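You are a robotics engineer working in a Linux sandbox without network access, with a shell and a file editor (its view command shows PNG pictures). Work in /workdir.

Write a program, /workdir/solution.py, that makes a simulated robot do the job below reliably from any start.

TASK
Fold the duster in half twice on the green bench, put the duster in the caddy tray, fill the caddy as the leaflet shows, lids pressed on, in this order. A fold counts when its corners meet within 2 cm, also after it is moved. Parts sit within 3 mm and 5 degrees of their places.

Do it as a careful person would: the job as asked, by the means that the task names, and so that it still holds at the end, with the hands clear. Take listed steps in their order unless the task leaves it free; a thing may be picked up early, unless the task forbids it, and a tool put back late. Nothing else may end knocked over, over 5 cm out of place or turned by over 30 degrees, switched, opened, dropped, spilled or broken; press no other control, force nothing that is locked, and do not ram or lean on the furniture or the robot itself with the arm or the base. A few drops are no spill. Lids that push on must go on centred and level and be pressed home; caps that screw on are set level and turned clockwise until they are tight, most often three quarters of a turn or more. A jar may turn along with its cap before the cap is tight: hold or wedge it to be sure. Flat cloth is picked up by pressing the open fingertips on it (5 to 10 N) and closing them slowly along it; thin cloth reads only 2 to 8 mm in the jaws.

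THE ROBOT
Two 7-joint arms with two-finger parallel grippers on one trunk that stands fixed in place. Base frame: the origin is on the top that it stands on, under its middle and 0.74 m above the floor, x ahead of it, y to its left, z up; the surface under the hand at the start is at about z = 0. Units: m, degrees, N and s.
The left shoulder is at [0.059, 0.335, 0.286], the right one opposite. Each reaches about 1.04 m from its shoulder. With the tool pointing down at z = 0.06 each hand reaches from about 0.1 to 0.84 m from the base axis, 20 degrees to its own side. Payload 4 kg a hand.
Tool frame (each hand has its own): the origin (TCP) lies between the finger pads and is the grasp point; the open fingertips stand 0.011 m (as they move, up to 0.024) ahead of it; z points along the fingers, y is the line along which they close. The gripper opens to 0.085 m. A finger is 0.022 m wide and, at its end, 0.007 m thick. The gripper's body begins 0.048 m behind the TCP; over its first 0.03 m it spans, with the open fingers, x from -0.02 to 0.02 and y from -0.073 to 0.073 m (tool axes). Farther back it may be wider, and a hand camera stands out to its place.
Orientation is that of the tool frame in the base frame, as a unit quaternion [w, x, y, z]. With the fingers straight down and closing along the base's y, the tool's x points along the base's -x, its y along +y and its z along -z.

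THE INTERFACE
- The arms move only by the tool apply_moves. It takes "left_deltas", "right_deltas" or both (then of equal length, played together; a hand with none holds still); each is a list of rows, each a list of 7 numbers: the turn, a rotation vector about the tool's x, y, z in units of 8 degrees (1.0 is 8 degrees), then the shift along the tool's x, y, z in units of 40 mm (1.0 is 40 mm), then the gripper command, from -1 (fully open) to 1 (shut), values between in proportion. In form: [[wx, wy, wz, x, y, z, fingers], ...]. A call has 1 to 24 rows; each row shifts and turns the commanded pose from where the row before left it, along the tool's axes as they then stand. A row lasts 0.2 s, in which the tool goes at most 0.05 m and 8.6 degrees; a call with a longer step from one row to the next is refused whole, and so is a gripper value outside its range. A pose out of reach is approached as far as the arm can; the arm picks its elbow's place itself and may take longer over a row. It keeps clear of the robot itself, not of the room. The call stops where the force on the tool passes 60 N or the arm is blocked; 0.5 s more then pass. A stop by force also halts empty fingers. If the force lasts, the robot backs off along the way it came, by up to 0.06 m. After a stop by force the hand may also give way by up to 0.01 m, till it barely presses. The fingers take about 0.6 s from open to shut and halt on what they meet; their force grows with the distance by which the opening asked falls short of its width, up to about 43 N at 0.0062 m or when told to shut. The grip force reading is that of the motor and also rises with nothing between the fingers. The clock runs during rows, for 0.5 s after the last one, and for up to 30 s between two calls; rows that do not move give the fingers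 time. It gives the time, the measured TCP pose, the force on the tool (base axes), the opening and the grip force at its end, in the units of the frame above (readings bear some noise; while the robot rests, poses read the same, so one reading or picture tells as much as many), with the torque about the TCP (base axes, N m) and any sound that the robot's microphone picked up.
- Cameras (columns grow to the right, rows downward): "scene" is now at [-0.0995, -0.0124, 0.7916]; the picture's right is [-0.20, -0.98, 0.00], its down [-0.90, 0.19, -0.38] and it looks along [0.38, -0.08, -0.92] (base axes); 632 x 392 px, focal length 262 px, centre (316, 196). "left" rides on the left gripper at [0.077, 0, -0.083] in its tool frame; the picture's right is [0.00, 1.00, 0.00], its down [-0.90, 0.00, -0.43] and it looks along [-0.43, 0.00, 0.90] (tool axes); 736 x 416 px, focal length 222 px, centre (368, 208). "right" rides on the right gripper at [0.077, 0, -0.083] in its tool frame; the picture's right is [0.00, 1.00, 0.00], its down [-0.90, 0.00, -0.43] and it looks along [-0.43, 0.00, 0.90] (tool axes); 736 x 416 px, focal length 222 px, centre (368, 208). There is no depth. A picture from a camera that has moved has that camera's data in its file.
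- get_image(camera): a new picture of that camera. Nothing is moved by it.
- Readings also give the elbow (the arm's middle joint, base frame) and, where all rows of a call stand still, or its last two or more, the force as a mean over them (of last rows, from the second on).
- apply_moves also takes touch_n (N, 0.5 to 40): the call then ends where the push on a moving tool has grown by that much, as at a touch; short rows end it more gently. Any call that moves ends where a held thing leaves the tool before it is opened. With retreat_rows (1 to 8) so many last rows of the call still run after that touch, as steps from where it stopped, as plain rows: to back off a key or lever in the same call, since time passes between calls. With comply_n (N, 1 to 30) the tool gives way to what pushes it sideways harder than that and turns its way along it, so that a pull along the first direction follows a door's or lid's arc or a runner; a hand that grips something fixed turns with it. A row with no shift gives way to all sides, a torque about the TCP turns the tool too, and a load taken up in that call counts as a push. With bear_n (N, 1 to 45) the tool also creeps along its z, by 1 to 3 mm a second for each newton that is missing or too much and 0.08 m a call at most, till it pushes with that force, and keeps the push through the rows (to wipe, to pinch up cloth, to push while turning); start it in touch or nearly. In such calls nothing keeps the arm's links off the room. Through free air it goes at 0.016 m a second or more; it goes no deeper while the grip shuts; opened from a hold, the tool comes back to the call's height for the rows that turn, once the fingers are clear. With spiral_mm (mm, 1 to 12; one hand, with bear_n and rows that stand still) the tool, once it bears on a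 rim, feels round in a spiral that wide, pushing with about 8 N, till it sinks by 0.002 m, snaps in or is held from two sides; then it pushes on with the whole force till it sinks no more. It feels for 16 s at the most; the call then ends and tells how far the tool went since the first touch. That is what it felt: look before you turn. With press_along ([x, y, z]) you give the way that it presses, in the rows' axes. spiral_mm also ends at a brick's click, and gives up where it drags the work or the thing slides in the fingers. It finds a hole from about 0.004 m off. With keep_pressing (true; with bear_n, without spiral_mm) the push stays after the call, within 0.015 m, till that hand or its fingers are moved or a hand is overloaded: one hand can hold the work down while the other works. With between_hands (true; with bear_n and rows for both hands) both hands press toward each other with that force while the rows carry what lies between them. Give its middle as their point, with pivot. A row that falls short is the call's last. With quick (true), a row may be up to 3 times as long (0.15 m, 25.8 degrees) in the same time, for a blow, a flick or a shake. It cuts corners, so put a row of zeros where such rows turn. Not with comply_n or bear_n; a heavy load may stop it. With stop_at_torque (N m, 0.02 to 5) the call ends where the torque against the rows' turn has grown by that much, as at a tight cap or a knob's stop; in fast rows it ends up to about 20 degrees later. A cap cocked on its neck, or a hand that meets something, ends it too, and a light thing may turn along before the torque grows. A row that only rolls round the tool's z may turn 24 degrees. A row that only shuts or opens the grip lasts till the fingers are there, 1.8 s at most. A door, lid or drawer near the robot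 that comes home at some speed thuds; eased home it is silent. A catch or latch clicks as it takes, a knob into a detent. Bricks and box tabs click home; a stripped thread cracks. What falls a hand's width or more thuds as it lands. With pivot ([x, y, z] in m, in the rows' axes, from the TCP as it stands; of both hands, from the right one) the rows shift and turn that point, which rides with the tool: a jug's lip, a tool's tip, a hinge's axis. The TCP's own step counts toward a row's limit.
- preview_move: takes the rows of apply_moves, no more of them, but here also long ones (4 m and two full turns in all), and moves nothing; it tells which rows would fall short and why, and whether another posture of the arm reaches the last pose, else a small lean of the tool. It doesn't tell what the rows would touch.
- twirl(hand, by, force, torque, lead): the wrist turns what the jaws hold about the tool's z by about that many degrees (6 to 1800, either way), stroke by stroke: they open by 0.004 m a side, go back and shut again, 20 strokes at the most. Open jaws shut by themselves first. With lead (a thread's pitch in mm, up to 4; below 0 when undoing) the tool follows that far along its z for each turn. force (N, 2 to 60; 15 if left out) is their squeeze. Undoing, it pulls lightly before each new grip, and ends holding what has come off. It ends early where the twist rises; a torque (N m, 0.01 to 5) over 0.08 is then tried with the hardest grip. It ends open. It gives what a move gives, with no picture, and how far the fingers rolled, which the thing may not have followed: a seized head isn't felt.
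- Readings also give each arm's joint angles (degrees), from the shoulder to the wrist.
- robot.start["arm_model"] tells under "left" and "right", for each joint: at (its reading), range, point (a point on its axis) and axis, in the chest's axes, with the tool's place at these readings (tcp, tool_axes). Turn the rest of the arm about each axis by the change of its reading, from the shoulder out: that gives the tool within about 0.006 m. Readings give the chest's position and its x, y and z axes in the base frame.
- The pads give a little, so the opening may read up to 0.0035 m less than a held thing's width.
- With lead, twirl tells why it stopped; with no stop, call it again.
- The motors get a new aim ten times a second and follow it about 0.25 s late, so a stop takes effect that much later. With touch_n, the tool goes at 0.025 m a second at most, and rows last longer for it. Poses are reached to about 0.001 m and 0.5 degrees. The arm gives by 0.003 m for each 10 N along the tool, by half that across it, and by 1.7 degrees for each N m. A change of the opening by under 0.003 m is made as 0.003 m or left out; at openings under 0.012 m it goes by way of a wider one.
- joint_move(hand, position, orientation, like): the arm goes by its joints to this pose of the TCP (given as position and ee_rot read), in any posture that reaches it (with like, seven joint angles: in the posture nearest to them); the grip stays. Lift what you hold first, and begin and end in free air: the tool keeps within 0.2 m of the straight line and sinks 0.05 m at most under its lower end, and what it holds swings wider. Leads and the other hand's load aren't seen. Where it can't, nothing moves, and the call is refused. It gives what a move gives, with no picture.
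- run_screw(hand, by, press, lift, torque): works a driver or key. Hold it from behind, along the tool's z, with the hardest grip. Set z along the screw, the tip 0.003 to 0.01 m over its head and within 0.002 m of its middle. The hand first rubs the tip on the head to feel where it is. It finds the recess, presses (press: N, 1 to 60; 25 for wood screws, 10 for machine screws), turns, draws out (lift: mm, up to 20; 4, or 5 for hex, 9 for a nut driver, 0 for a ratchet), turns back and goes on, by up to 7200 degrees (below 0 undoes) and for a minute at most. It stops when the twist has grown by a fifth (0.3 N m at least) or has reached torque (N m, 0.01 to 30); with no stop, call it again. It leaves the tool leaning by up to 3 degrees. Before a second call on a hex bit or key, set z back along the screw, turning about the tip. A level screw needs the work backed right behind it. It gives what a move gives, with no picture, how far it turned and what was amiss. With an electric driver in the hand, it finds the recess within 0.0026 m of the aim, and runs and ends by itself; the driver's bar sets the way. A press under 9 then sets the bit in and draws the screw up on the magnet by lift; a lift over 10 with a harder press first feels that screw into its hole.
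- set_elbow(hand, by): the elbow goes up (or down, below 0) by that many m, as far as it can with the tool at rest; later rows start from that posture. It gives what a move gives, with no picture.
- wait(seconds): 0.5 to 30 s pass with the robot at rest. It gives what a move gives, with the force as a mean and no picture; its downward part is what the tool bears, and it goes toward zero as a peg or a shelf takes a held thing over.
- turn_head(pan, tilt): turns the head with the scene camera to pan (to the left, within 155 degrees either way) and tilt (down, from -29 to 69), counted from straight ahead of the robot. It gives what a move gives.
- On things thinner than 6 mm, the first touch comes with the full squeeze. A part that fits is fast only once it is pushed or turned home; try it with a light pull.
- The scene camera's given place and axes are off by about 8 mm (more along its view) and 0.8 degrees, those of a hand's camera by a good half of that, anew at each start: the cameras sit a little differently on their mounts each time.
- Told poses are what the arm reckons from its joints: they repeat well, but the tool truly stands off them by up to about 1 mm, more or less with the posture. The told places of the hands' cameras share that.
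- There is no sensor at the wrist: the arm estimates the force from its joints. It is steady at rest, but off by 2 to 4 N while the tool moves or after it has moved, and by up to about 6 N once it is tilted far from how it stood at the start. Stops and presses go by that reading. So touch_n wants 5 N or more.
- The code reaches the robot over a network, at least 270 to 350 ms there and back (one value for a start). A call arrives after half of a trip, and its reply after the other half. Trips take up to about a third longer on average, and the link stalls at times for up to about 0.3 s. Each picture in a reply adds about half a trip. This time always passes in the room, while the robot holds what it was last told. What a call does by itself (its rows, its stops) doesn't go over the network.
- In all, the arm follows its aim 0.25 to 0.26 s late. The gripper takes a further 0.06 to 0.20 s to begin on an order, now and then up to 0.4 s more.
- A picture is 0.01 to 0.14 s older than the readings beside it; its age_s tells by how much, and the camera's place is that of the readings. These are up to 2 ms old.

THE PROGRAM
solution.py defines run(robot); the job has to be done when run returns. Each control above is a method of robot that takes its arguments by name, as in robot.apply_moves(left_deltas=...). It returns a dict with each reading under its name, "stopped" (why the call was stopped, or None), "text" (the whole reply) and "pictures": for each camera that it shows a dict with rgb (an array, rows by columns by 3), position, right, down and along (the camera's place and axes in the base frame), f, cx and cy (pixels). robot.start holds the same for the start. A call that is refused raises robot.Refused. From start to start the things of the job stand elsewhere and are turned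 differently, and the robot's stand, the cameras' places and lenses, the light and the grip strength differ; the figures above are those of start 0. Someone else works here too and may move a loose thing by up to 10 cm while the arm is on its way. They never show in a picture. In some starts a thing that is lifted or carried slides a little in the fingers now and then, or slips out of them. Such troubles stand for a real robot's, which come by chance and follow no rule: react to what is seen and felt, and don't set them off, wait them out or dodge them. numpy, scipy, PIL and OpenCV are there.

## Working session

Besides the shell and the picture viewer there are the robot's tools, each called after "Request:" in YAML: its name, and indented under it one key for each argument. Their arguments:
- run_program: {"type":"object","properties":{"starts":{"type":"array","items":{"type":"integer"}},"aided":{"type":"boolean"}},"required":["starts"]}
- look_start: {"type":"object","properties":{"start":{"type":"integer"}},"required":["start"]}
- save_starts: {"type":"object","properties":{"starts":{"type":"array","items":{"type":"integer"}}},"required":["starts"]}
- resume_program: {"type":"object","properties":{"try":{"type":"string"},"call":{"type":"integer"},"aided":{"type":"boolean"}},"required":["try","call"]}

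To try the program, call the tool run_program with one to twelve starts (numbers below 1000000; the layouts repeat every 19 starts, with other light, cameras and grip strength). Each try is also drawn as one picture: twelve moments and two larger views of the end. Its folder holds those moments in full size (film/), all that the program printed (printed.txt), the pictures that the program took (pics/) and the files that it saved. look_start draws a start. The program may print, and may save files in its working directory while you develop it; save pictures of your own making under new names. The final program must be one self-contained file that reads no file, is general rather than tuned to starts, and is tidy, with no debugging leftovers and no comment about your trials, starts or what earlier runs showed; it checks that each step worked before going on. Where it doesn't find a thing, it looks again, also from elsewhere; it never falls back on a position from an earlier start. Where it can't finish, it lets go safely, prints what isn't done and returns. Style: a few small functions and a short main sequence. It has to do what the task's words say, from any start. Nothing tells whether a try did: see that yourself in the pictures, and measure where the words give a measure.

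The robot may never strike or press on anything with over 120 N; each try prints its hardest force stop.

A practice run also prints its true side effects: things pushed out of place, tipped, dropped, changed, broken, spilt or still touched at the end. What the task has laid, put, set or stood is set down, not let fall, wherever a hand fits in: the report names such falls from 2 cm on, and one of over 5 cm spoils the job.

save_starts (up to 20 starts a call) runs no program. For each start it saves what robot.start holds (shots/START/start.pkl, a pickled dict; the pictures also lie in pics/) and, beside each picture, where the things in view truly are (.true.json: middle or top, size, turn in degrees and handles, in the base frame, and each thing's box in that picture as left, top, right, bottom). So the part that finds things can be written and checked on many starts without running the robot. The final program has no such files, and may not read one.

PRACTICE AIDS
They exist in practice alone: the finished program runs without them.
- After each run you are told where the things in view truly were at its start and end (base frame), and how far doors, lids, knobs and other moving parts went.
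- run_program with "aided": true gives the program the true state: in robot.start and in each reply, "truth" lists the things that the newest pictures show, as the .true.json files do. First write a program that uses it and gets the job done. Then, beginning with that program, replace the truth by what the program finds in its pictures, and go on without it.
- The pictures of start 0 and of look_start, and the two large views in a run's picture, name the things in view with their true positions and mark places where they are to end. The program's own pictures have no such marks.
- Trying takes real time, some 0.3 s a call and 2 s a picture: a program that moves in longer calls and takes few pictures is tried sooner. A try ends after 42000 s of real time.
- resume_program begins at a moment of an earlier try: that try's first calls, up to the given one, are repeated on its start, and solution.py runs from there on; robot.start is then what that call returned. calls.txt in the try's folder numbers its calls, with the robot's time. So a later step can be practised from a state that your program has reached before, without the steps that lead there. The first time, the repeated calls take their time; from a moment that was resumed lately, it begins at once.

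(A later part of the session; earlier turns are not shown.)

Request:
run_program:
  starts: [0,1,2,3,4,5,6,8,9,10,11,12]
  aided: true

```text
start 0: the program ran to its end; ended at 622 s after 250 calls; force stops 0; side effects: none; picture: runs/022_start0/film.png
truly, at the start (base frame, m): duster middle [0.365, 0.42, 0.017], its own corners [[0.29, 0.347, 0.012], [0.268, 0.432, 0.014], [0.429, 0.43, 0.001], [0.409, 0.327, 0.001]], 25% lying open; green bench top [0.375, -0.085, 0.0], turned 90.0 degrees; caddy tray top [0.415, -0.028, 0.018], turned 90.0 degrees; small oil bottle middle [0.147, -0.386, 0.015], turned -90.0 degrees; small cleaner bottle middle [0.269, -0.431, 0.015], turned 180.0 degrees; small cream bottle middle [0.278, -0.203, 0.053], turned 119.0 degrees; polish tin middle [0.195, 0.052, 0.022], turned -177.0 degrees; polish tin middle [0.272, -0.048, 0.026], turned 83.0 degrees; shine brush middle [0.187, -0.301, 0.023], turned 127.0 degrees; polish knob middle [0.357, -0.447, 0.014], turned -37.0 degrees; polish lid middle [0.466, -0.357, 0.017], turned 21.0 degrees; polish lid middle [0.201, -0.122, 0.016], turned -10.0 degrees; care caddy middle [0.415, -0.107, 0.026], turned -90.0 degrees; caddy board middle [0.365, -0.155, 0.006], turned -90.0 degrees; caddy leaflet middle [0.664, -0.065, 0.133], turned -93.0 degrees
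truly, at the end (base frame, m): duster middle [0.377, 0.338, 0.004], its own corners [[0.295, 0.184, 0.001], [0.278, 0.473, 0.001], [0.494, 0.499, 0.001], [0.52, 0.203, 0.001]], 77% lying open; polish tin middle [0.195, 0.052, 0.022], turned -177.0 degrees; leather coin purse middle [0.405, 0.596, 0.008], turned -4.0 degrees; care caddy middle [0.415, -0.107, 0.026], turned -90.0 degrees; caddy board middle [0.365, -0.155, 0.006], turned -90.0 degrees; caddy leaflet middle [0.664, -0.065, 0.133], turned -93.0 degrees
truly, parts that move: brown mailer right inner wall turns from 90 (shut) to 0 (open) degrees: 0 at the start, 0 to 0 on the way, 0 at the end; brown mailer right wall top turns from 90 (shut) to 0 (open) degrees: 0 at the start, 0 to 0 on the way, 0 at the end; brown mailer right outer wall turns from 90 (shut) to 0 (open) degrees: -0 at the start, -0 to -0 on the way, -0 at the end; brown mailer right lid wing turns from 90 (shut) to 0 (open) degrees: 0 at the start, 0 to 0 on the way, 0 at the end

start 1: the program ran to its end; ended at 629 s after 255 calls; force stops 0; side effects: none; picture: runs/022_start1/film.png
truly, at the start (base frame, m): duster middle [0.391, 0.361, 0.022], its own corners [[0.322, 0.299, 0.005], [0.308, 0.387, 0.001], [0.439, 0.337, 0.025], [0.438, 0.268, 0.001]], 20% lying open; green bench top [0.325, -0.135, 0.0], turned 90.0 degrees; caddy tray top [0.365, -0.078, 0.018], turned 90.0 degrees; small oil bottle middle [0.414, -0.489, 0.015], turned 2.0 degrees; small cleaner bottle middle [0.264, -0.383, 0.053], turned -104.0 degrees; small cream bottle middle [0.31, -0.395, 0.053], turned -90.0 degrees; polish tin middle [0.184, 0.043, 0.021], turned -31.0 degrees; polish tin middle [0.175, -0.051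, 0.026], turned -46.0 degrees; shine brush middle [0.185, -0.407, 0.028], turned -102.0 degrees; polish knob middle [0.26, -0.432, 0.035], turned 76.0 degrees; polish lid middle [0.192, -0.315, 0.017], turned -172.0 degrees; polish lid middle [0.178, -0.169, 0.017], turned -65.0 degrees; caddy leaflet middle [0.593, -0.259, 0.133], turned -90.0 degrees; care caddy middle [0.365, -0.157, 0.026], turned -90.0 degrees; caddy board middle [0.315, -0.205, 0.006], turned -90.0 degrees
truly, at the end (base frame, m): duster middle [0.345, 0.273, 0.007], its own corners [[0.285, 0.136, 0.003], [0.265, 0.42, 0.002], [0.466, 0.399, 0.001], [0.379, 0.117, 0.001]], 52% lying open; polish tin middle [0.184, 0.043, 0.021], turned -31.0 degrees; polish tin middle [0.175, -0.051, 0.026], turned -46.0 degrees; leather coin purse middle [0.355, 0.546, 0.008], turned -4.0 degrees; care caddy middle [0.365, -0.157, 0.026], turned -90.0 degrees; caddy board middle [0.315, -0.205, 0.006], turned -90.0 degrees
truly, parts that move: brown mailer right inner wall turns from 90 (shut) to 0 (open) degrees: 0 at the start, 0 to 0 on the way, 0 at the end; brown mailer right lid wing turns from 90 (shut) to 0 (open) degrees: 0 at the start, 0 to 0 on the way, 0 at the end; brown mailer right outer wall turns from 90 (shut) to 0 (open) degrees: -0 at the start, -0 to -0 on the way, -0 at the end; brown mailer right wall top turns from 90 (shut) to 0 (open) degrees: 0 at the start, 0 to 0 on the way, 0 at the end

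start 2: the program ran to its end; ended at 633 s after 272 calls; force stops 0; side effects: none; picture: runs/022_start2/film.png
truly, at the start (base frame, m): duster middle [0.385, 0.302, 0.017], its own corners [[0.294, 0.245, 0.001], [0.292, 0.323, 0.018], [0.478, 0.327, 0.001], [0.452, 0.223, 0.001]], 25% lying open; green bench top [0.375, -0.185, 0.0], turned 90.0 degrees; caddy tray top [0.415, -0.128, 0.018], turned 90.0 degrees; small oil bottle middle [0.335, -0.545, 0.015], turned -1.0 degrees; small cleaner bottle middle [0.305, -0.423, 0.053], turned 77.0 degrees; small cream bottle middle [0.383, -0.432, 0.053], turned -52.0 degrees; polish tin middle [0.213, -0.021, 0.026], turned -177.0 degrees; polish tin middle [0.192, -0.111, 0.021], turned 115.0 degrees; shine brush middle [0.234, -0.507, 0.023], turned 149.0 degrees; polish knob middle [0.413, -0.547, 0.014], turned -157.0 degrees; polish lid middle [0.26, -0.311, 0.017], turned -22.0 degrees; polish lid middle [0.225, -0.192, 0.017], turned -95.0 degrees; care caddy middle [0.415, -0.207, 0.026], turned -90.0 degrees; caddy board middle [0.365, -0.255, 0.006], turned -90.0 degrees; caddy leaflet middle [0.648, -0.245, 0.133], turned -89.0 degrees
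truly, at the end (base frame, m): duster middle [0.37, 0.237, 0.006], its own corners [[0.339, 0.09, 0.001], [0.282, 0.379, 0.001], [0.461, 0.385, 0.001], [0.459, 0.09, 0.001]], 63% lying open; caddy tray top [0.415, -0.128, 0.018], turned 90.0 degrees; polish tin middle [0.213, -0.021, 0.026], turned -177.0 degrees; polish tin middle [0.192, -0.111, 0.021], turned 115.0 degrees; leather coin purse middle [0.405, 0.496, 0.008], turned -4.0 degrees; care caddy middle [0.415, -0.207, 0.026], turned -90.0 degrees; caddy board middle [0.365, -0.255, 0.006], turned -90.0 degrees
truly, parts that move: brown mailer right inner wall turns from 90 (shut) to 0 (open) degrees: 0 at the start, 0 to 0 on the way, 0 at the end; brown mailer right wall top turns from 90 (shut) to 0 (open) degrees: 0 at the start, 0 to 0 on the way, 0 at the end; brown mailer right front ear turns from 90 (shut) to 0 (open) degrees: -0 at the start, -0 to -0 on the way, -0 at the end; brown mailer right lid wing turns from 90 (shut) to 0 (open) degrees: 0 at the start, 0 to 0 on the way, 0 at the end

start 3: the program ran to its end; ended at 635 s after 252 calls; force stops 0; side effects: none; picture: runs/022_start3/film.png
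truly, at the start (base frame, m): duster middle [0.337, 0.361, 0.019], its own corners [[0.265, 0.293, 0.001], [0.25, 0.381, 0.011], [0.421, 0.375, 0.001], [0.403, 0.288, 0.001]], 23% lying open; green bench top [0.325, -0.135, 0.0], turned 90.0 degrees; caddy tray top [0.365, -0.078, 0.018], turned 90.0 degrees; small oil bottle middle [0.47, -0.489, 0.015], turned 2.0 degrees; small cleaner bottle middle [0.212, -0.481, 0.015], turned 0.0 degrees; small cream bottle middle [0.443, -0.368, 0.053], turned 72.0 degrees; polish tin middle [0.2, -0.01, 0.026], turned -90.0 degrees; polish tin middle [0.171, -0.096, 0.026], turned 12.0 degrees; shine brush middle [0.178, -0.351, 0.028], turned -77.0 degrees; polish knob middle [0.381, -0.396, 0.035], turned -117.0 degrees; polish lid middle [0.2, -0.267, 0.017], turned 90.0 degrees; polish lid middle [0.166, -0.17, 0.017], turned 173.0 degrees; care caddy middle [0.365, -0.157, 0.026], turned -90.0 degrees; caddy board middle [0.315, -0.205, 0.006], turned -90.0 degrees; caddy leaflet middle [0.616, -0.127, 0.133], turned -89.0 degrees
truly, at the end (base frame, m): duster middle [0.401, 0.296, 0.004], its own corners [[0.306, 0.136, 0.001], [0.284, 0.426, 0.001], [0.518, 0.461, 0.001], [0.554, 0.17, 0.001]], 85% lying open; caddy tray top [0.365, -0.078, 0.018], turned 90.0 degrees; leather coin purse middle [0.355, 0.546, 0.008], turned -4.0 degrees; care caddy middle [0.365, -0.157, 0.026], turned -90.0 degrees; caddy board middle [0.315, -0.205, 0.006], turned -90.0 degrees; caddy leaflet middle [0.616, -0.127, 0.133], turned -89.0 degrees
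truly, parts that move: brown mailer right inner wall turns from 90 (shut) to 0 (open) degrees: 0 at the start, 0 to 0 on the way, 0 at the end; brown mailer right wall top turns from 90 (shut) to 0 (open) degrees: 0 at the start, 0 to 0 on the way, 0 at the end; brown mailer right outer wall turns from 90 (shut) to 0 (open) degrees: -0 at the start, -0 to -0 on the way, -0 at the end; brown mailer right lid wing turns from 90 (shut) to 0 (open) degrees: 0 at the start, 0 to 0 on the way, 0 at the end

start 4: the program ran to its end; ended at 651 s after 258 calls; force stops 0; side effects: none; picture: runs/022_start4/film.png
truly, at the start (base frame, m): duster middle [0.388, 0.344, 0.018], its own corners [[0.303, 0.277, 0.014], [0.295, 0.354, 0.008], [0.446, 0.356, 0.001], [0.433, 0.251, 0.001]], 21% lying open; green bench top [0.375, -0.135, 0.0], turned 90.0 degrees; caddy tray top [0.415, -0.078, 0.018], turned 90.0 degrees; small oil bottle middle [0.364, -0.49, 0.015], turned 2.0 degrees; small cleaner bottle middle [0.482, -0.374, 0.053], turned 83.0 degrees; small cream bottle middle [0.434, -0.481, 0.015], turned -1.0 degrees; polish tin middle [0.222, 0.009, 0.026], turned -70.0 degrees; polish tin middle [0.329, -0.39, 0.026], turned -174.0 degrees; shine brush middle [0.206, -0.412, 0.028], turned 162.0 degrees; polish knob middle [0.495, -0.502, 0.014], turned 0.0 degrees; polish lid middle [0.21, -0.311, 0.017], turned 163.0 degrees; polish lid middle [0.25, -0.181, 0.017], turned 90.0 degrees; caddy leaflet middle [0.661, -0.147, 0.133], turned -88.0 degrees; care caddy middle [0.415, -0.157, 0.026], turned -90.0 degrees; caddy board middle [0.365, -0.205, 0.006], turned -90.0 degrees
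truly, at the end (base frame, m): duster middle [0.37, 0.286, 0.005], its own corners [[0.301, 0.139, 0.001], [0.27, 0.41, 0.001], [0.51, 0.42, 0.003], [0.453, 0.127, 0.002]], 66% lying open; polish tin middle [0.222, 0.009, 0.026], turned -70.0 degrees; leather coin purse middle [0.405, 0.546, 0.008], turned -4.0 degrees; care caddy middle [0.415, -0.157, 0.026], turned -90.0 degrees; caddy board middle [0.365, -0.205, 0.006], turned -90.0 degrees; caddy leaflet middle [0.661, -0.147, 0.133], turned -88.0 degrees
truly, parts that move: brown mailer right inner wall turns from 90 (shut) to 0 (open) degrees: 0 at the start, 0 to 0 on the way, 0 at the end; brown mailer right wall top turns from 90 (shut) to 0 (open) degrees: 0 at the start, 0 to 0 on the way, 0 at the end; brown mailer right lid wing turns from 90 (shut) to 0 (open) degrees: 0 at the start, 0 to 0 on the way, 0 at the end

start 5: the program ran to its end; ended at 636 s after 268 calls; force stops 0; side effects: none; picture: runs/022_start5/film.png
truly, at the start (base frame, m): duster middle [0.403, 0.285, 0.016], its own corners [[0.307, 0.26, 0.001], [0.335, 0.347, 0.01], [0.473, 0.258, 0.001], [0.415, 0.185, 0.001]], 25% lying open; green bench top [0.375, -0.185, 0.0], turned 90.0 degrees; caddy tray top [0.415, -0.128, 0.018], turned 90.0 degrees; small oil bottle middle [0.269, -0.388, 0.053], turned 101.0 degrees; small cleaner bottle middle [0.571, -0.509, 0.015], turned -112.0 degrees; small cream bottle middle [0.47, -0.549, 0.015], turned -179.0 degrees; polish tin middle [0.208, -0.05, 0.026], turned -23.0 degrees; polish tin middle [0.192, -0.128, 0.021], turned -96.0 degrees; shine brush middle [0.194, -0.45, 0.025], turned 162.0 degrees; polish knob middle [0.315, -0.553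, 0.014], turned -170.0 degrees; polish lid middle [0.228, -0.31, 0.017], turned 36.0 degrees; polish lid middle [0.25, -0.231, 0.017], turned 90.0 degrees; caddy leaflet middle [0.666, -0.244, 0.133], turned -91.0 degrees; care caddy middle [0.415, -0.207, 0.026], turned -90.0 degrees; caddy board middle [0.365, -0.255, 0.006], turned -90.0 degrees
truly, at the end (base frame, m): duster middle [0.39, 0.259, 0.005], its own corners [[0.309, 0.103, 0.001], [0.324, 0.337, 0.003], [0.511, 0.358, 0.004], [0.539, 0.144, 0.01]], 69% lying open; leather coin purse middle [0.405, 0.496, 0.008], turned -4.0 degrees; caddy board middle [0.365, -0.255, 0.006], turned -90.0 degrees
truly, parts that move: brown mailer right inner wall turns from 90 (shut) to 0 (open) degrees: 0 at the start, 0 to 0 on the way, 0 at the end; brown mailer right lid wing turns from 90 (shut) to 0 (open) degrees: 0 at the start, 0 to 0 on the way, 0 at the end; brown mailer right wall top turns from 90 (shut) to 0 (open) degrees: 0 at the start, 0 to 0 on the way, 0 at the end; brown mailer right back ear turns from 90 (shut) to 0 (open) degrees: 0 at the start, 0 to 0 on the way, 0 at the end

start 6: the program ran to its end; ended at 635 s after 254 calls; force stops 0; side effects: none; picture: runs/022_start6/film.png
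truly, at the start (base frame, m): duster middle [0.351, 0.312, 0.018], its own corners [[0.27, 0.253, 0.003], [0.262, 0.338, 0.017], [0.457, 0.339, 0.001], [0.426, 0.237, 0.001]], 25% lying open; green bench top [0.375, -0.185, 0.0], turned 90.0 degrees; caddy tray top [0.415, -0.128, 0.018], turned 90.0 degrees; small cleaner bottle middle [0.213, -0.439, 0.053], turned -131.0 degrees; small cream bottle middle [0.378, -0.417, 0.053], turned -77.0 degrees; polish tin middle [0.216, -0.031, 0.026], turned -171.0 degrees; polish tin middle [0.275, -0.105, 0.026], turned -167.0 degrees; shine brush middle [0.443, -0.52, 0.014], turned 6.0 degrees; polish knob middle [0.312, -0.48, 0.035], turned 154.0 degrees; polish lid middle [0.24, -0.338, 0.017], turned 67.0 degrees; polish lid middle [0.2, -0.24, 0.015], turned 103.0 degrees; caddy board middle [0.365, -0.255, 0.006], turned -90.0 degrees; care caddy middle [0.415, -0.207, 0.026], turned -90.0 degrees; caddy leaflet middle [0.652, -0.183, 0.133], turned -89.0 degrees
truly, at the end (base frame, m): duster middle [0.388, 0.236, 0.005], its own corners [[0.295, 0.086, 0.001], [0.27, 0.346, 0.004], [0.522, 0.384, 0.001], [0.51, 0.087, 0.005]], 76% lying open; polish tin middle [0.216, -0.031, 0.026], turned -171.0 degrees; polish tin middle [0.275, -0.105, 0.026], turned -167.0 degrees; polish lid middle [0.2, -0.24, 0.015], turned 103.0 degrees; leather coin purse middle [0.405, 0.496, 0.008], turned -4.0 degrees; care caddy middle [0.415, -0.207, 0.026], turned -90.0 degrees; caddy board middle [0.365, -0.255, 0.006], turned -90.0 degrees; caddy leaflet middle [0.652, -0.183, 0.133], turned -89.0 degrees
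truly, parts that move: brown mailer right inner wall turns from 90 (shut) to 0 (open) degrees: 0 at the start, 0 to 0 on the way, 0 at the end; brown mailer right wall top turns from 90 (shut) to 0 (open) degrees: 0 at the start, 0 to 0 on the way, 0 at the end; brown mailer right outer wall turns from 90 (shut) to 0 (open) degrees: -0 at the start, -0 to -0 on the way, -0 at the end; brown mailer right lid wing turns from 90 (shut) to 0 (open) degrees: 0 at the start, 0 to 0 on the way, 0 at the end

start 8: the program ran to its end; ended at 614 s after 257 calls; force stops 0; side effects: none; picture: runs/022_start8/film.png
truly, at the start (base frame, m): duster middle [0.329, 0.331, 0.017], its own corners [[0.239, 0.271, 0.006], [0.24, 0.351, 0.009], [0.41, 0.35, 0.001], [0.349, 0.234, 0.001]], 25% lying open; green bench top [0.375, -0.185, 0.0], turned 90.0 degrees; caddy tray top [0.415, -0.128, 0.018], turned 90.0 degrees; small oil bottle middle [0.452, -0.418, 0.053], turned -179.0 degrees; small cleaner bottle middle [0.504, -0.44, 0.053], turned -78.0 degrees; small cream bottle middle [0.315, -0.532, 0.015], turned -176.0 degrees; polish tin middle [0.256, -0.041, 0.026], turned -117.0 degrees; polish tin middle [0.25, -0.145, 0.026], turned -90.0 degrees; shine brush middle [0.165, -0.433, 0.014], turned 77.0 degrees; polish knob middle [0.373, -0.43, 0.035], turned 89.0 degrees; polish lid middle [0.221, -0.317, 0.017], turned -162.0 degrees; polish lid middle [0.214, -0.237, 0.017], turned 175.0 degrees; care caddy middle [0.415, -0.207, 0.026], turned -90.0 degrees; caddy board middle [0.365, -0.255, 0.006], turned -90.0 degrees; caddy leaflet middle [0.675, -0.188, 0.133], turned -90.0 degrees
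truly, at the end (base frame, m): duster middle [0.381, 0.238, 0.004], its own corners [[0.342, 0.086, 0.001], [0.289, 0.374, 0.004], [0.501, 0.397, 0.001], [0.518, 0.099, 0.002]], 75% lying open; polish tin middle [0.256, -0.041, 0.026], turned -117.0 degrees; polish tin middle [0.25, -0.145, 0.026], turned -90.0 degrees; leather coin purse middle [0.405, 0.496, 0.008], turned -4.0 degrees; care caddy middle [0.415, -0.207, 0.026], turned -90.0 degrees; caddy board middle [0.365, -0.255, 0.006], turned -90.0 degrees; caddy leaflet middle [0.675, -0.188, 0.133], turned -90.0 degrees
truly, parts that move: brown mailer right inner wall turns from 90 (shut) to 0 (open) degrees: 0 at the start, 0 to 0 on the way, 0 at the end; brown mailer right wall top turns from 90 (shut) to 0 (open) degrees: 0 at the start, 0 to 0 on the way, 0 at the end; brown mailer right lid wing turns from 90 (shut) to 0 (open) degrees: 0 at the start, 0 to 0 on the way, 0 at the end; brown mailer right front ear turns from 90 (shut) to 0 (open) degrees: -0 at the start, -0 to -0 on the way, -0 at the end

start 9: the program ran to its end; ended at 623 s after 252 calls; force stops 0; side effects: none; picture: runs/022_start9/film.png
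truly, at the start (base frame, m): duster middle [0.386, 0.369, 0.02], its own corners [[0.314, 0.285, 0.023], [0.292, 0.362, 0.003], [0.452, 0.376, 0.001], [0.446, 0.29, 0.001]], 22% lying open; green bench top [0.325, -0.135, 0.0], turned 90.0 degrees; caddy tray top [0.365, -0.078, 0.018], turned 90.0 degrees; small oil bottle middle [0.375, -0.395, 0.053], turned -90.0 degrees; small cleaner bottle middle [0.304, -0.398, 0.053], turned 67.0 degrees; small cream bottle middle [0.253, -0.502, 0.015], turned 0.0 degrees; polish tin middle [0.163, 0.011, 0.026], turned -155.0 degrees; polish tin middle [0.192, -0.105, 0.026], turned 150.0 degrees; shine brush middle [0.139, -0.432, 0.024], turned -153.0 degrees; polish knob middle [0.451, -0.387, 0.035], turned 124.0 degrees; polish lid middle [0.2, -0.267, 0.017], turned 90.0 degrees; polish lid middle [0.2, -0.181, 0.017], turned 90.0 degrees; care caddy middle [0.365, -0.157, 0.026], turned -90.0 degrees; caddy board middle [0.315, -0.205, 0.006], turned -90.0 degrees; caddy leaflet middle [0.613, -0.191, 0.133], turned -88.0 degrees
truly, at the end (base frame, m): duster middle [0.561, 0.307, 0.003], its own corners [[0.439, 0.152, 0.001], [0.429, 0.447, 0.001], [0.658, 0.453, 0.01], [0.687, 0.189, 0.001]], 77% lying open; leather coin purse middle [0.355, 0.546, 0.008], turned -4.0 degrees; caddy leaflet middle [0.613, -0.191, 0.133], turned -88.0 degrees
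truly, parts that move: brown mailer right inner wall turns from 90 (shut) to 0 (open) degrees: 0 at the start, 0 to 0 on the way, 0 at the end; brown mailer right wall top turns from 90 (shut) to 0 (open) degrees: 0 at the start, 0 to 0 on the way, 0 at the end; brown mailer right outer wall turns from 90 (shut) to 0 (open) degrees: -0 at the start, -0 to -0 on the way, -0 at the end; brown mailer right lid wing turns from 90 (shut) to 0 (open) degrees: 0 at the start, 0 to 0 on the way, 0 at the end

start 10: the program ran to its end; ended at 613 s after 251 calls; force stops 0; side effects: none; picture: runs/022_start10/film.png
truly, at the start (base frame, m): duster middle [0.441, 0.405, 0.019], its own corners [[0.345, 0.358, 0.005], [0.352, 0.431, 0.021], [0.513, 0.407, 0.001], [0.47, 0.313, 0.001]], 22% lying open; green bench top [0.375, -0.085, 0.0], turned 90.0 degrees; caddy tray top [0.415, -0.028, 0.018], turned 90.0 degrees; small oil bottle middle [0.475, -0.448, 0.015], turned -1.0 degrees; small cleaner bottle middle [0.471, -0.32, 0.053], turned -169.0 degrees; small cream bottle middle [0.401, -0.351, 0.053], turned 106.0 degrees; polish tin middle [0.228, 0.046, 0.026], turned 33.0 degrees; polish tin middle [0.195, -0.053, 0.022], turned -79.0 degrees; shine brush middle [0.222, -0.296, 0.028], turned 14.0 degrees; polish knob middle [0.265, -0.365, 0.035], turned 45.0 degrees; polish lid middle [0.199, -0.215, 0.015], turned -52.0 degrees; polish lid middle [0.208, -0.129, 0.017], turned -83.0 degrees; caddy leaflet middle [0.66, -0.137, 0.133], turned -85.0 degrees; care caddy middle [0.415, -0.107, 0.026], turned -90.0 degrees; caddy board middle [0.365, -0.155, 0.006], turned -90.0 degrees; leather coin purse middle [0.405, 0.596, 0.008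], turned -4.0 degrees
truly, at the end (base frame, m): duster middle [0.39, 0.345, 0.006], its own corners [[0.304, 0.19, 0.001], [0.267, 0.458, 0.002], [0.491, 0.509, 0.008], [0.528, 0.217, 0.001]], 71% lying open; polish tin middle [0.195, -0.053, 0.022], turned -79.0 degrees; leather coin purse middle [0.405, 0.596, 0.008], turned -4.0 degrees; care caddy middle [0.415, -0.107, 0.026], turned -90.0 degrees; caddy board middle [0.365, -0.155, 0.006], turned -90.0 degrees
truly, parts that move: brown mailer right inner wall turns from 90 (shut) to 0 (open) degrees: 0 at the start, 0 to 0 on the way, 0 at the end; brown mailer right wall top turns from 90 (shut) to 0 (open) degrees: 0 at the start, 0 to 0 on the way, 0 at the end; brown mailer right outer wall turns from 90 (shut) to 0 (open) degrees: -0 at the start, -0 to -0 on the way, -0 at the end

start 11: the program ran to its end; ended at 656 s after 253 calls; force stops 0; side effects: none; picture: runs/022_start11/film.png
truly, at the start (base frame, m): duster middle [0.379, 0.326, 0.018], its own corners [[0.305, 0.291, 0.001], [0.297, 0.373, 0.004], [0.428, 0.318, 0.001], [0.387, 0.228, 0.001]], 25% lying open; green bench top [0.325, -0.135, 0.0], turned 90.0 degrees; caddy tray top [0.365, -0.078, 0.018], turned 90.0 degrees; small oil bottle middle [0.445, -0.493, 0.015], turned -1.0 degrees; small cleaner bottle middle [0.375, -0.374, 0.053], turned 85.0 degrees; small cream bottle middle [0.338, -0.421, 0.053], turned -10.0 degrees; polish tin middle [0.2, -0.01, 0.026], turned -90.0 degrees; polish tin middle [0.2, -0.095, 0.026], turned -90.0 degrees; shine brush middle [0.157, -0.412, 0.028], turned 84.0 degrees; polish knob middle [0.271, -0.419, 0.035], turned 89.0 degrees; polish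 lid middle [0.188, -0.288, 0.017], turned -101.0 degrees; polish lid middle [0.171, -0.174, 0.017], turned 169.0 degrees; caddy leaflet middle [0.609, -0.125, 0.133], turned -85.0 degrees; care caddy middle [0.365, -0.157, 0.026], turned -90.0 degrees; caddy board middle [0.315, -0.205, 0.006], turned -90.0 degrees
truly, at the end (base frame, m): duster middle [0.389, 0.3, 0.003], its own corners [[0.369, 0.14, 0.003], [0.303, 0.426, 0.001], [0.469, 0.479, 0.001], [0.554, 0.193, 0.001]], 75% lying open; polish tin middle [0.2, -0.095, 0.026], turned -90.0 degrees; leather coin purse middle [0.355, 0.546, 0.008], turned -4.0 degrees; care caddy middle [0.365, -0.157, 0.026], turned -90.0 degrees; caddy board middle [0.315, -0.205, 0.006], turned -90.0 degrees; caddy leaflet middle [0.609, -0.125, 0.133], turned -85.0 degrees
truly, parts that move: brown mailer right inner wall turns from 90 (shut) to 0 (open) degrees: 0 at the start, 0 to 0 on the way, 0 at the end; brown mailer right outer wall turns from 90 (shut) to 0 (open) degrees: -0 at the start, -0 to -0 on the way, -0 at the end; brown mailer right lid wing turns from 90 (shut) to 0 (open) degrees: 0 at the start, 0 to 0 on the way, 0 at the end; brown mailer right wall top turns from 90 (shut) to 0 (open) degrees: 0 at the start, 0 to 0 on the way, 0 at the end; brown mailer right back ear turns from 90 (shut) to 0 (open) degrees: 0 at the start, 0 to 0 on the way, 0 at the end

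start 12: the program ran to its end; ended at 658 s after 278 calls; force stops 0; side effects: none; picture: runs/022_start12/film.png
truly, at the start (base frame, m): duster middle [0.398, 0.289, 0.018], its own corners [[0.33, 0.22, 0.01], [0.308, 0.315, 0.005], [0.453, 0.268, 0.025], [0.455, 0.212, 0.001]], 21% lying open; green bench top [0.375, -0.185, 0.0], turned 90.0 degrees; caddy tray top [0.415, -0.128, 0.018], turned 90.0 degrees; small oil bottle middle [0.221, -0.546, 0.015], turned 180.0 degrees; small cleaner bottle middle [0.499, -0.549, 0.015], turned -180.0 degrees; small cream bottle middle [0.346, -0.538, 0.015], turned 178.0 degrees; polish tin middle [0.25, -0.06, 0.026], turned -90.0 degrees; polish tin middle [0.25, -0.145, 0.026], turned -90.0 degrees; shine brush middle [0.237, -0.427, 0.028], turned -90.0 degrees; polish knob middle [0.409, -0.53, 0.014], turned 6.0 degrees; polish lid middle [0.218, -0.314, 0.017], turned 170.0 degrees; polish lid middle [0.219, -0.219, 0.017], turned 100.0 degrees; caddy leaflet middle [0.649, -0.196, 0.133], turned -88.0 degrees; caddy board middle [0.365, -0.255, 0.006], turned -90.0 degrees; care caddy middle [0.415, -0.207, 0.026], turned -90.0 degrees
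truly, at the end (base frame, m): duster middle [0.602, 0.264, 0.007], its own corners [[0.652, 0.12, 0.003], [0.547, 0.123, 0.001], [0.462, 0.384, 0.001], [0.632, 0.41, 0.007]], 60% lying open; leather coin purse middle [0.405, 0.496, 0.008], turned -4.0 degrees; caddy leaflet middle [0.649, -0.196, 0.133], turned -88.0 degrees; care caddy middle [0.415, -0.207, 0.026], turned -90.0 degrees
truly, parts that move: brown mailer right inner wall turns from 90 (shut) to 0 (open) degrees: 0 at the start, 0 to 0 on the way, 0 at the end; brown mailer right outer wall turns from 90 (shut) to 0 (open) degrees: -0 at the start, -0 to -0 on the way, -0 at the end; brown mailer right front ear turns from 90 (shut) to 0 (open) degrees: -0 at the start, -0 to -0 on the way, -0 at the end; brown mailer right wall top turns from 90 (shut) to 0 (open) degrees: 0 at the start, 0 to 0 on the way, 0 at the end; brown mailer right lid wing turns from 90 (shut) to 0 (open) degrees: 0 at the start, 0 to 0 on the way, 0 at the end; brown mailer lid turns from 90 (shut) to 0 (open) degrees: -0 at the start, -0 to -0 on the way, -0 at the end; brown mailer right back ear turns from 90 (shut) to 0 (open) degrees: 0 at the start, 0 to 0 on the way, 0 at the end; brown mailer tuck flap turns from 90 (shut) to 0 (open) degrees: -0 at the start, -0 to -0 on the way, -0 at the end
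```

```bash
cd /workdir; for s in 0 1 2; do echo "== $s"; dev/lg.sh 022 $s 150 | grep -E "VIEW|TROUBLE|END|CRASH|pinched [0-9]+ \[\(|call|hung|laid|no room" | head -13; done; python3 dev/t_views.py 022 0,1,2,3,4 1:5 4
```

```text
== 0
VIEW 32 t 77 L None [378,527] [167,106,159,175] bl [28,2,15,2] w 17 hem 41 open 0.25 3-53 3h3 2-53
VIEW 46 t 101 L None [515,444] [207,286,171,260] bl [13,25,29,4] w 24 hem 13 open 0.58 0h4 3h3 1h2
  pinched 54 [(0.0026,3),(0.0019,10)]
    hung 0.155 0.244 -1 58 [[19,-268,228],[-9,14,227],[-24,15,50],[28,-264,54]]
    laid 61 [[12,-274,1],[-27,12,2],[193,43,1],[220,-249,1]]
VIEW 70 t 158 L None [395,448] [292,214,295,230] bl [3,1,2,3] w 15 hem 5 open 0.76 0-14 3h2 2h2 1-15
  pinched 78 [(0.0026,0),(0.0032,2)]
    hung 0.257 0.244 1 81 [[15,-277,47],[-11,14,48],[-4,20,220],[29,-271,224]]
    laid 84 [[-164,-290,1],[-195,5,1],[12,22,1],[66,-249,1]]
VIEW 93 t 215 L None [547,464] [297,232,288,228] bl [5,3,2,8] w 18 hem 10 open 0.78 0h2 3h2 2-15 1h2
  pinched 101 [(0.0026,1),(0.0038,8)]
    hung 0.256 0.244 -1 104 [[24,-271,222],[-6,15,223],[-2,17,45],[48,-274,51]]
    laid 107 [[7,-273,1],[-18,16,1],[189,44,1],[216,-251,1]]
== 1
VIEW 29 t 66 L None [396,513] [30,186,215,151] bl [0,2,43,15] w 17 hem 46 open 0.2 3h1 1-6
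VIEW 43 t 90 L None [496,445] [184,249,165,307] bl [17,28,14,33] w 19 hem 30 open 0.47 0h2 3-88 3h1 1h2
  pinched 51 [(0.0023,10),(0.0023,14)]
    hung 0.150 0.244 -1 55 [[25,-267,252],[-6,19,249],[-13,17,42],[53,-259,46]]
    laid 58 [[-1,-274,1],[-30,15,1],[209,43,1],[231,-252,1]]
VIEW 67 t 152 L None [413,440] [289,294,295,244] bl [6,11,4,4] w 5 hem 5 open 0.91 off [14,11,1,2] z[1,1,1,1]
  pinched 75 [(0.0081,21),(0.0072,0)]
    hung 0.245 0.244 -1 79 [[8,-266,244],[-26,18,262],[6,-17,46],[47,-298,104]]
    laid 82 [[-10,-268,1],[-30,18,1],[207,-8,1],[168,-299,1]]
VIEW 91 t 214 L None [390,433] [287,248,298,212] bl [7,6,2,6] w 6 hem 5 open 0.78 0h2 3h2 2h1 1h2
  pinched 99 [(0.0067,21),(0.0035,1)]
    hung 0.251 0.244 -1 103 [[15,-263,242],[-23,17,256],[7,4,104],[34,-281,118]]
    laid 106 [[-6,-269,1],[-31,16,5],[144,20,1],[156,-274,1]]
== 2
VIEW 29 t 66 L None [392,508] [139,145,159,162] bl [4,25,12,1] w 30 hem 39 open 0.25 0-8 3h2 2-40
VIEW 43 t 89 L None [512,445] [207,283,170,255] bl [16,32,12,14] w 23 hem 6 open 0.58 0h1 3h1 1h2
  pinched 52 [(0.0067,6),(0.0048,7)]
    hung 0.154 0.244 -1 56 [[23,-263,215],[-24,10,224],[-35,33,74],[28,-237,38]]
    laid 59 [[15,-271,1],[-41,4,1],[173,59,1],[217,-232,2]]
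  call 62 stopped in row 4 (left hand): the held thing left the tool
TROUBLE stopped in row 4 (left hand): the held thing left the tool
VIEW 72 t 161 L None [395,454] [298,238,293,231] bl [4,15,2,4] w 13 hem 6 open 0.77 0-19 3h2 2h3 1-50 1-4
  pinched 80 [(0.0029,0),(0.0019,0)]
    hung 0.254 0.244 1 83 [[31,-264,52],[-18,13,68],[-7,20,211],[34,-263,199]]
    laid 86 [[-149,-291,1],[-176,-1,1],[10,24,1],[8,-262,1]]
VIEW 95 t 212 L None [549,462] [296,242,288,213] bl [4,3,0,1] w 3 hem 5 open 0.76 0h1 2-12 1h2
  pinched 103 [(0.007,0),(0.0048,0)]
```

View /workdir/v/a.png

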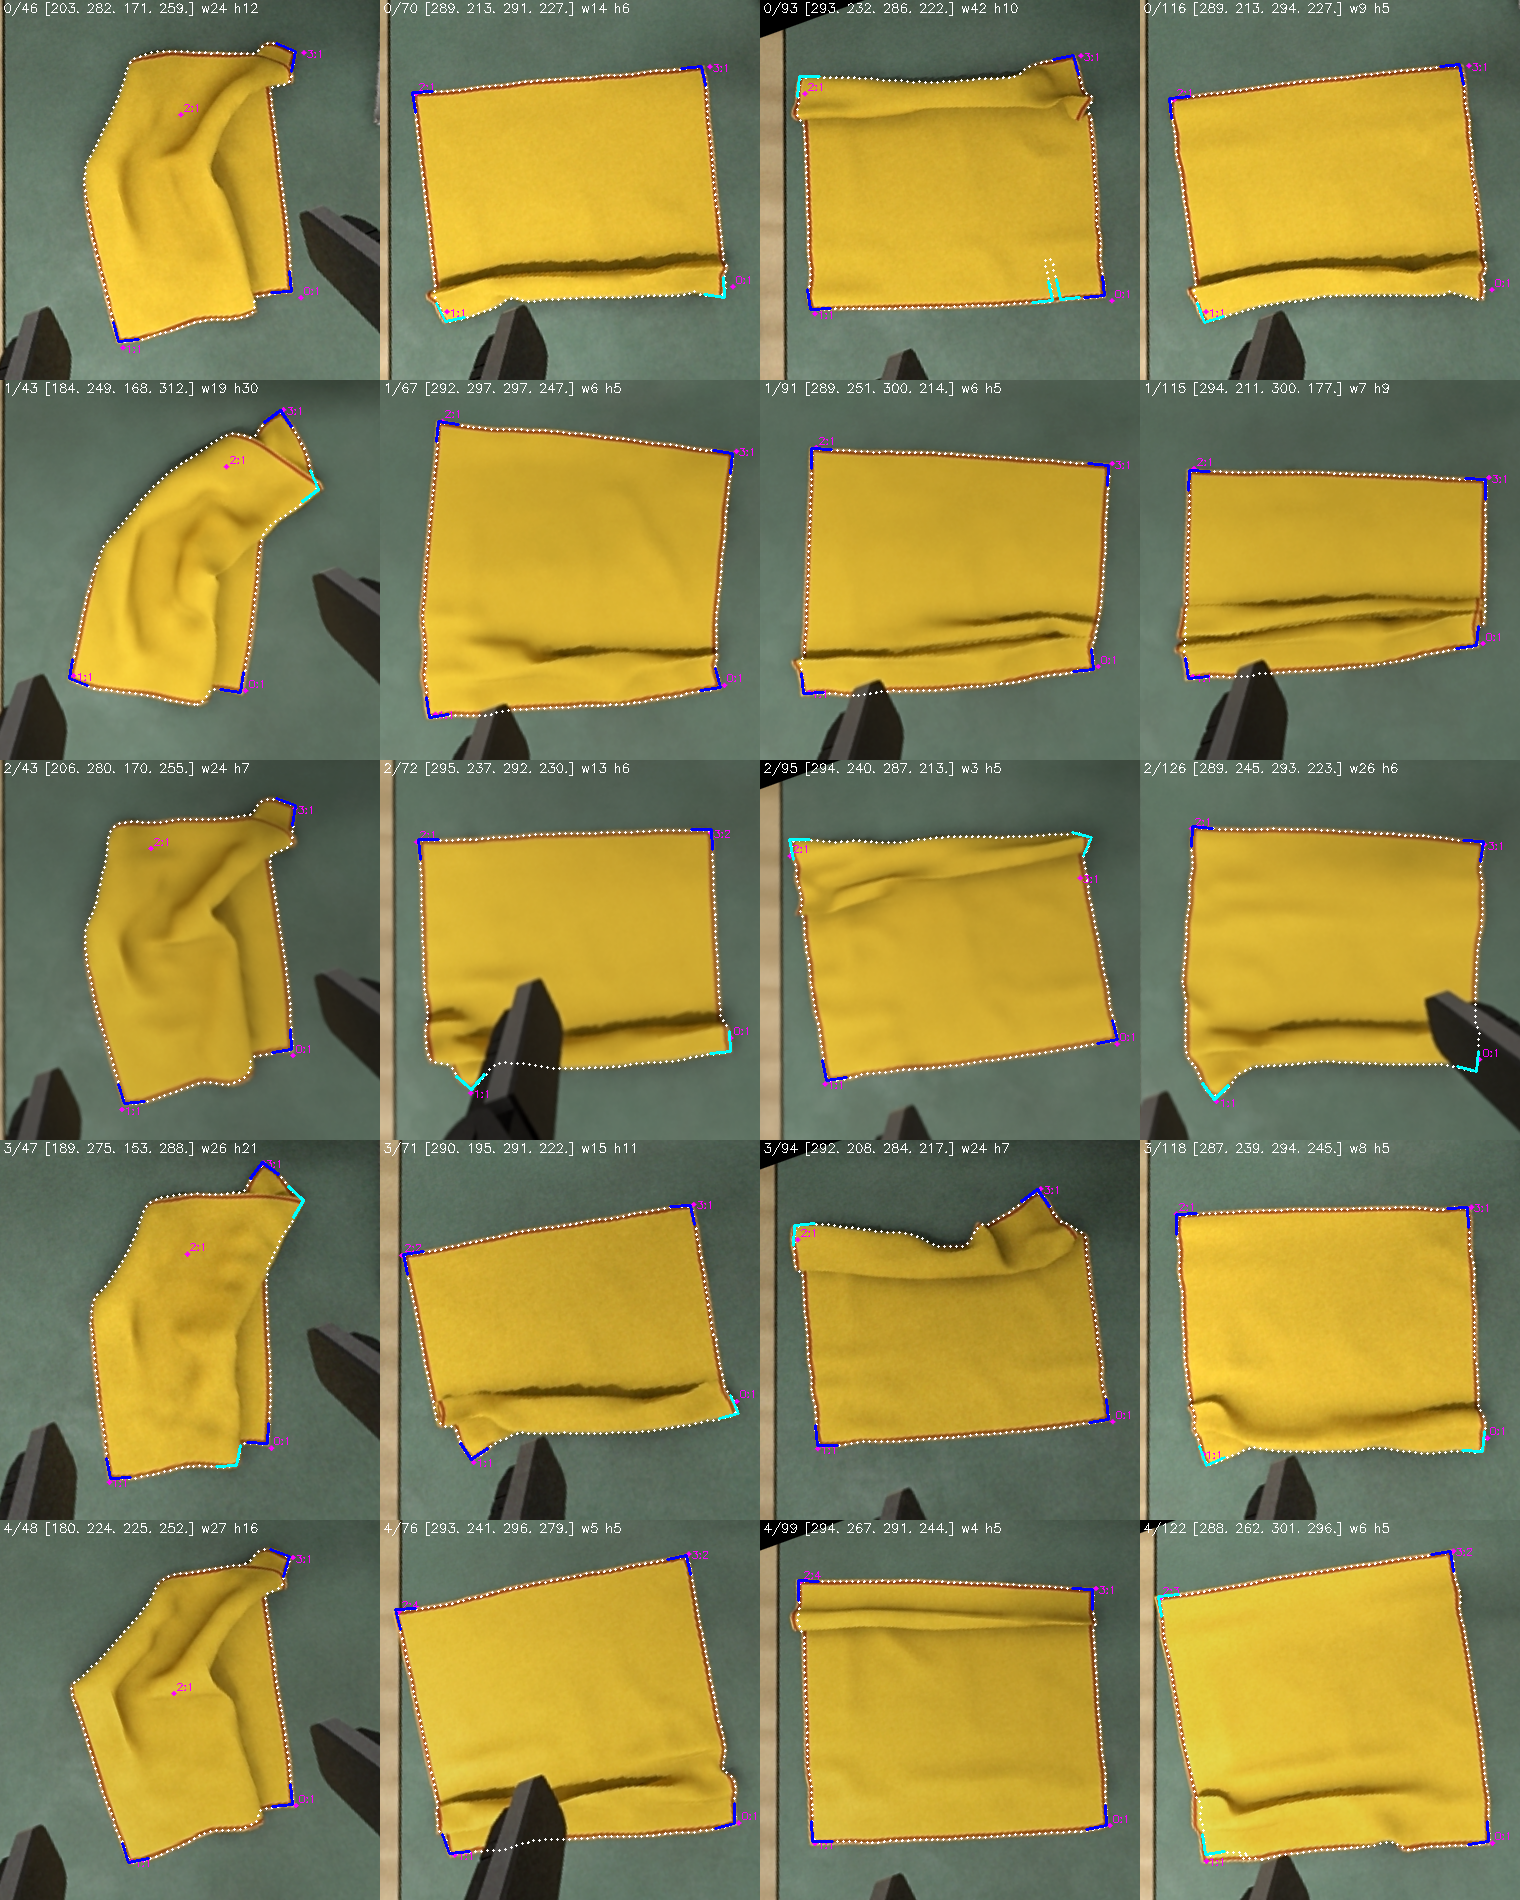

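```bash
cd /workdir && cat dev/t_top.py | head -30; python3 - <<'E'
p='src/80_cloth_see.py'; s=open(p).read()
s+='''
    def flat_from(self, left, right, left_end, right_end, depth=0.17):
        """Whether a whole edge lies flat, and the sides that lead from it towards these ends do so beyond their middles."""
        along, sides = unit(right - left), unit([left_end - left, right_end - right])
        inward, steps = unit(sides.sum(axis=0)), np.linspace(0.012, 1, 60)[:, None]

        def rim(inset):
            a, b = left + inset * (along + inward), right + inset * (inward - along)
            return np.concatenate([a + steps * depth * sides[0], b + steps * depth * sides[1], a + steps * (b - a)])

        hem = np.max([self.at(self.any_hem, rim(inset)) for inset in np.arange(-0.003, 0.009, 0.001)], axis=0)
        inner = np.max([self.at(self.flat_hem, rim(inset)) for inset in np.arange(0.016, 0.14, 0.002)][:20])
        self.why = (norm(right - left), np.abs(angle_between(sides, along) - 90).max(), (self.at(self.mask, rim(0.008)) > 0.5).mean(),
                    (self.at(self.mask, rim(-0.008)) > 0.5).mean(), (hem > 0.2).mean(), inner)
        return (abs(norm(right - left) - SIDE - 0.002) < 0.012 and np.abs(angle_between(sides, along) - 90).max() < 7
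                and (self.at(self.mask, rim(0.008)) > 0.5).all() and (self.at(self.mask, rim(-0.008)) < 0.5).all() and (hem > 0.2).mean() > 0.92)
'''
open(p,'w').write(s)
E
cat > dev/t_flat.py <<'E'
import sys; sys.path.insert(0,'/workdir/dev')
from t_top import *
import re
for s in sys.argv[2].split(','):
    run=f'runs/{sys.argv[1]}_start{s}'; r=Rec(ns,run); txt=open(run+'/log.txt').read()
    m=re.search(r'calibrate left (\[.*?\])',txt); v=np.array(eval(m[1]))/1000
    r.rig.mount['left']=(np.eye(4),nudge(v[3:]))
    for n in [int(m) for m in re.findall(r'VIEW (\d+)',txt)][2:5]:
        I=[i for i,x in enumerate(r.shots) if x['cam']=='left' and x['call']<=n][-2:]
        P=[r.pic(i) for i in I]; d=[t for t in r.shots[I[-1]]['truth'] if t['name']=='duster'][0]; V=TopView(P,d['centre']); q=V.quad; C=np.array(d['own_corners']); o=f'{s}/{n}'
        for k in ([2,3,1,0],[1,0,2,3]):
            f=V.flat_from(*q[k]); 
            if f or V.why[4]>.8: o+=f" {'far' if k[0]==2 else 'near'} {int(f)} {np.round(V.why,2).tolist()} err {[int(norm((C-p)[:,:2]).min()*1000) for p in q[k[:2]]]}"
        print(o.replace(', ',','))
E
python3 dev/t_flat.py 022 0,1,2,3,4,5,6,8,9,10,11,12
```

```text
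import sys; sys.path.insert(0,'/workdir/dev')
from rec import *
ns=load_src(); globals().update({k:v for k,v in ns.items() if k[:2]!='__'})
def show(V,pics,truth=None,half=.19,scale=1,text=''):
    st=np.arange(half,-half,-.001/scale); g=np.stack(np.meshgrid(st,st,[0],indexing='ij'),-1)[:,:,0]+level(V.middle,V.origin[2])
    im=np.mean([sample(bgr(p),p.project(g)) for p in pics],0).astype(np.uint8); px=lambda P:(half-(np.array(P)-V.middle)[...,[1,0]])*1000*scale
    dots(im,px(V.outline[::6]),(255,255,255))
    if truth is not None:
        for k,q in enumerate(px(truth)): dots(im,q,(255,0,255),r=2); cv2.putText(im,f'{k}:{truth[k][2]*1000:.0f}',tuple((q+[3,-3+8*(k%2)]).astype(int)),0,.35,(255,0,255),1)
    for c in V.corners:
        for s in c.sides: cv2.line(im,tuple(px(c.point).astype(int)),tuple(px(c.point+.02*s).astype(int)),(255,0,0) if c.hemmed else (255,255,0),2)
    cv2.putText(im,f'{text} {(V.size*1000).round()} w{V.waviness*1000:.0f} h{V.hem_depth()*1000:.0f}',(3,12),0,.42,(255,255,255),1); return im
def grid(ims,n):
    ims=ims+[ims[0]*0]*(-len(ims)%n); return np.vstack([np.hstack(ims[i:i+n]) for i in range(0,len(ims),n)])
if __name__=='__main__':
    out=[]
    for run in sorted(glob.glob('runs/013_start*'))+sorted(glob.glob('runs/012_start[0125]')):
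        r=Rec(ns,run); I=[i for i,x in enumerate(r.shots) if x['cam']=='left' and x['meta']['position'][2]>.3 and x['meta']['position'][1]>.2]
        if not I: continue
        r.pic(I[0])
        for i in I[-1:] if '013' in run else I:
            p=r.pic(i); d=[t for t in r.shots[i]['truth'] if t['name']=='duster'][0]; V=TopView([p],d['centre']); out.append(show(V,[p],d['own_corners'],text=run[5:]))
            print(run[5:],[((np.array(c.info[0])*100).astype(int).tolist(),round(c.info[1]),round(1000*norm(c.point-d['own_corners']).min())) for c in V.free_corners()])
    cv2.imwrite('v/a.png',grid(out[:20],5))
0/70 far 1 [0.29,1.22,1.0,0.0,1.0,0.07] err [2,1]
0/93 near 1 [0.3,2.03,1.0,0.0,1.0,0.14] err [1,4]
0/116 far 1 [0.3,1.01,1.0,0.0,1.0,0.08] err [1,1]
1/67 far 1 [0.29,2.04,1.0,0.0,1.0,0.04] err [1,0] near 0 [0.29,9.52,1.0,0.02,1.0,0.05] err [11,14]
1/91 far 1 [0.3,2.44,1.0,0.0,1.0,0.38] err [1,2] near 0 [0.29,9.96,1.0,0.0,1.0,0.44] err [3,8]
1/115 far 0 [0.3,2.7,0.98,0.0,0.99,0.4] err [2,4] near 0 [0.29,9.43,0.99,0.0,1.0,0.45] err [4,9]
2/72 far 1 [0.29,0.52,1.0,0.0,1.0,0.07] err [1,2]
2/95 near 1 [0.3,3.17,1.0,0.0,1.0,0.07] err [1,1]
2/126 far 1 [0.29,1.04,1.0,0.0,1.0,0.05] err [2,4]
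3/71 far 1 [0.3,1.75,1.0,0.0,1.0,0.39] err [1,0]
3/94 near 1 [0.29,3.05,1.0,0.0,1.0,0.05] err [1,5]
3/118 far 1 [0.3,3.25,1.0,0.0,1.0,0.08] err [2,1]
4/76 far 1 [0.29,1.14,1.0,0.0,1.0,0.07] err [2,2] near 0 [0.29,8.22,1.0,0.0,0.99,0.09] err [6,5]
4/99 far 1 [0.29,5.84,1.0,0.0,1.0,0.02] err [0,4] near 1 [0.29,1.32,1.0,0.0,1.0,0.01] err [3,5]
4/122 far 1 [0.3,1.98,1.0,0.0,1.0,0.05] err [3,2] near 0 [0.29,8.47,1.0,0.0,0.98,0.06] err [5,4]
5/63
5/92
5/117
6/70 far 1 [0.29,1.4,1.0,0.0,1.0,0.07] err [1,2]
6/93 near 1 [0.29,1.81,1.0,0.0,0.99,0.01] err [10,6]
6/116 far 1 [0.3,3.21,1.0,0.0,1.0,0.07] err [3,2]
8/69 far 1 [0.29,1.21,1.0,0.0,1.0,0.06] err [0,2]
8/92 near 1 [0.29,3.85,1.0,0.0,1.0,0.06] err [3,2]
8/115 far 1 [0.3,1.52,1.0,0.0,1.0,0.05] err [2,0]
9/71 far 1 [0.29,1.19,1.0,0.0,1.0,0.05] err [2,4] near 0 [0.29,2.03,1.0,0.02,0.97,0.05] err [5,14]
9/95 far 1 [0.29,1.82,1.0,0.0,1.0,0.39] err [2,3]
9/118 near 1 [0.29,4.3,1.0,0.0,1.0,-0.0] err [0,3]
10/67 far 1 [0.3,2.81,1.0,0.0,1.0,0.04] err [1,1] near 0 [0.28,5.42,1.0,0.06,0.93,0.05] err [1,14]
10/91 far 1 [0.3,5.83,1.0,0.0,0.99,0.39] err [6,1] near 0 [0.28,18.95,1.0,0.0,0.96,0.45] err [10,9]
10/114 far 0 [0.29,12.77,0.98,0.03,0.95,0.03] err [2,12] near 0 [0.29,4.61,0.99,0.0,0.99,0.03] err [4,9]
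11/68 far 1 [0.29,0.62,1.0,0.0,1.0,0.06] err [0,1]
11/91
11/115 far 1 [0.3,2.11,1.0,0.0,1.0,0.06] err [2,3]
12/75
12/99
12/128 far 0 [0.3,10.72,1.0,0.0,0.84,0.06] err [5,4]
```

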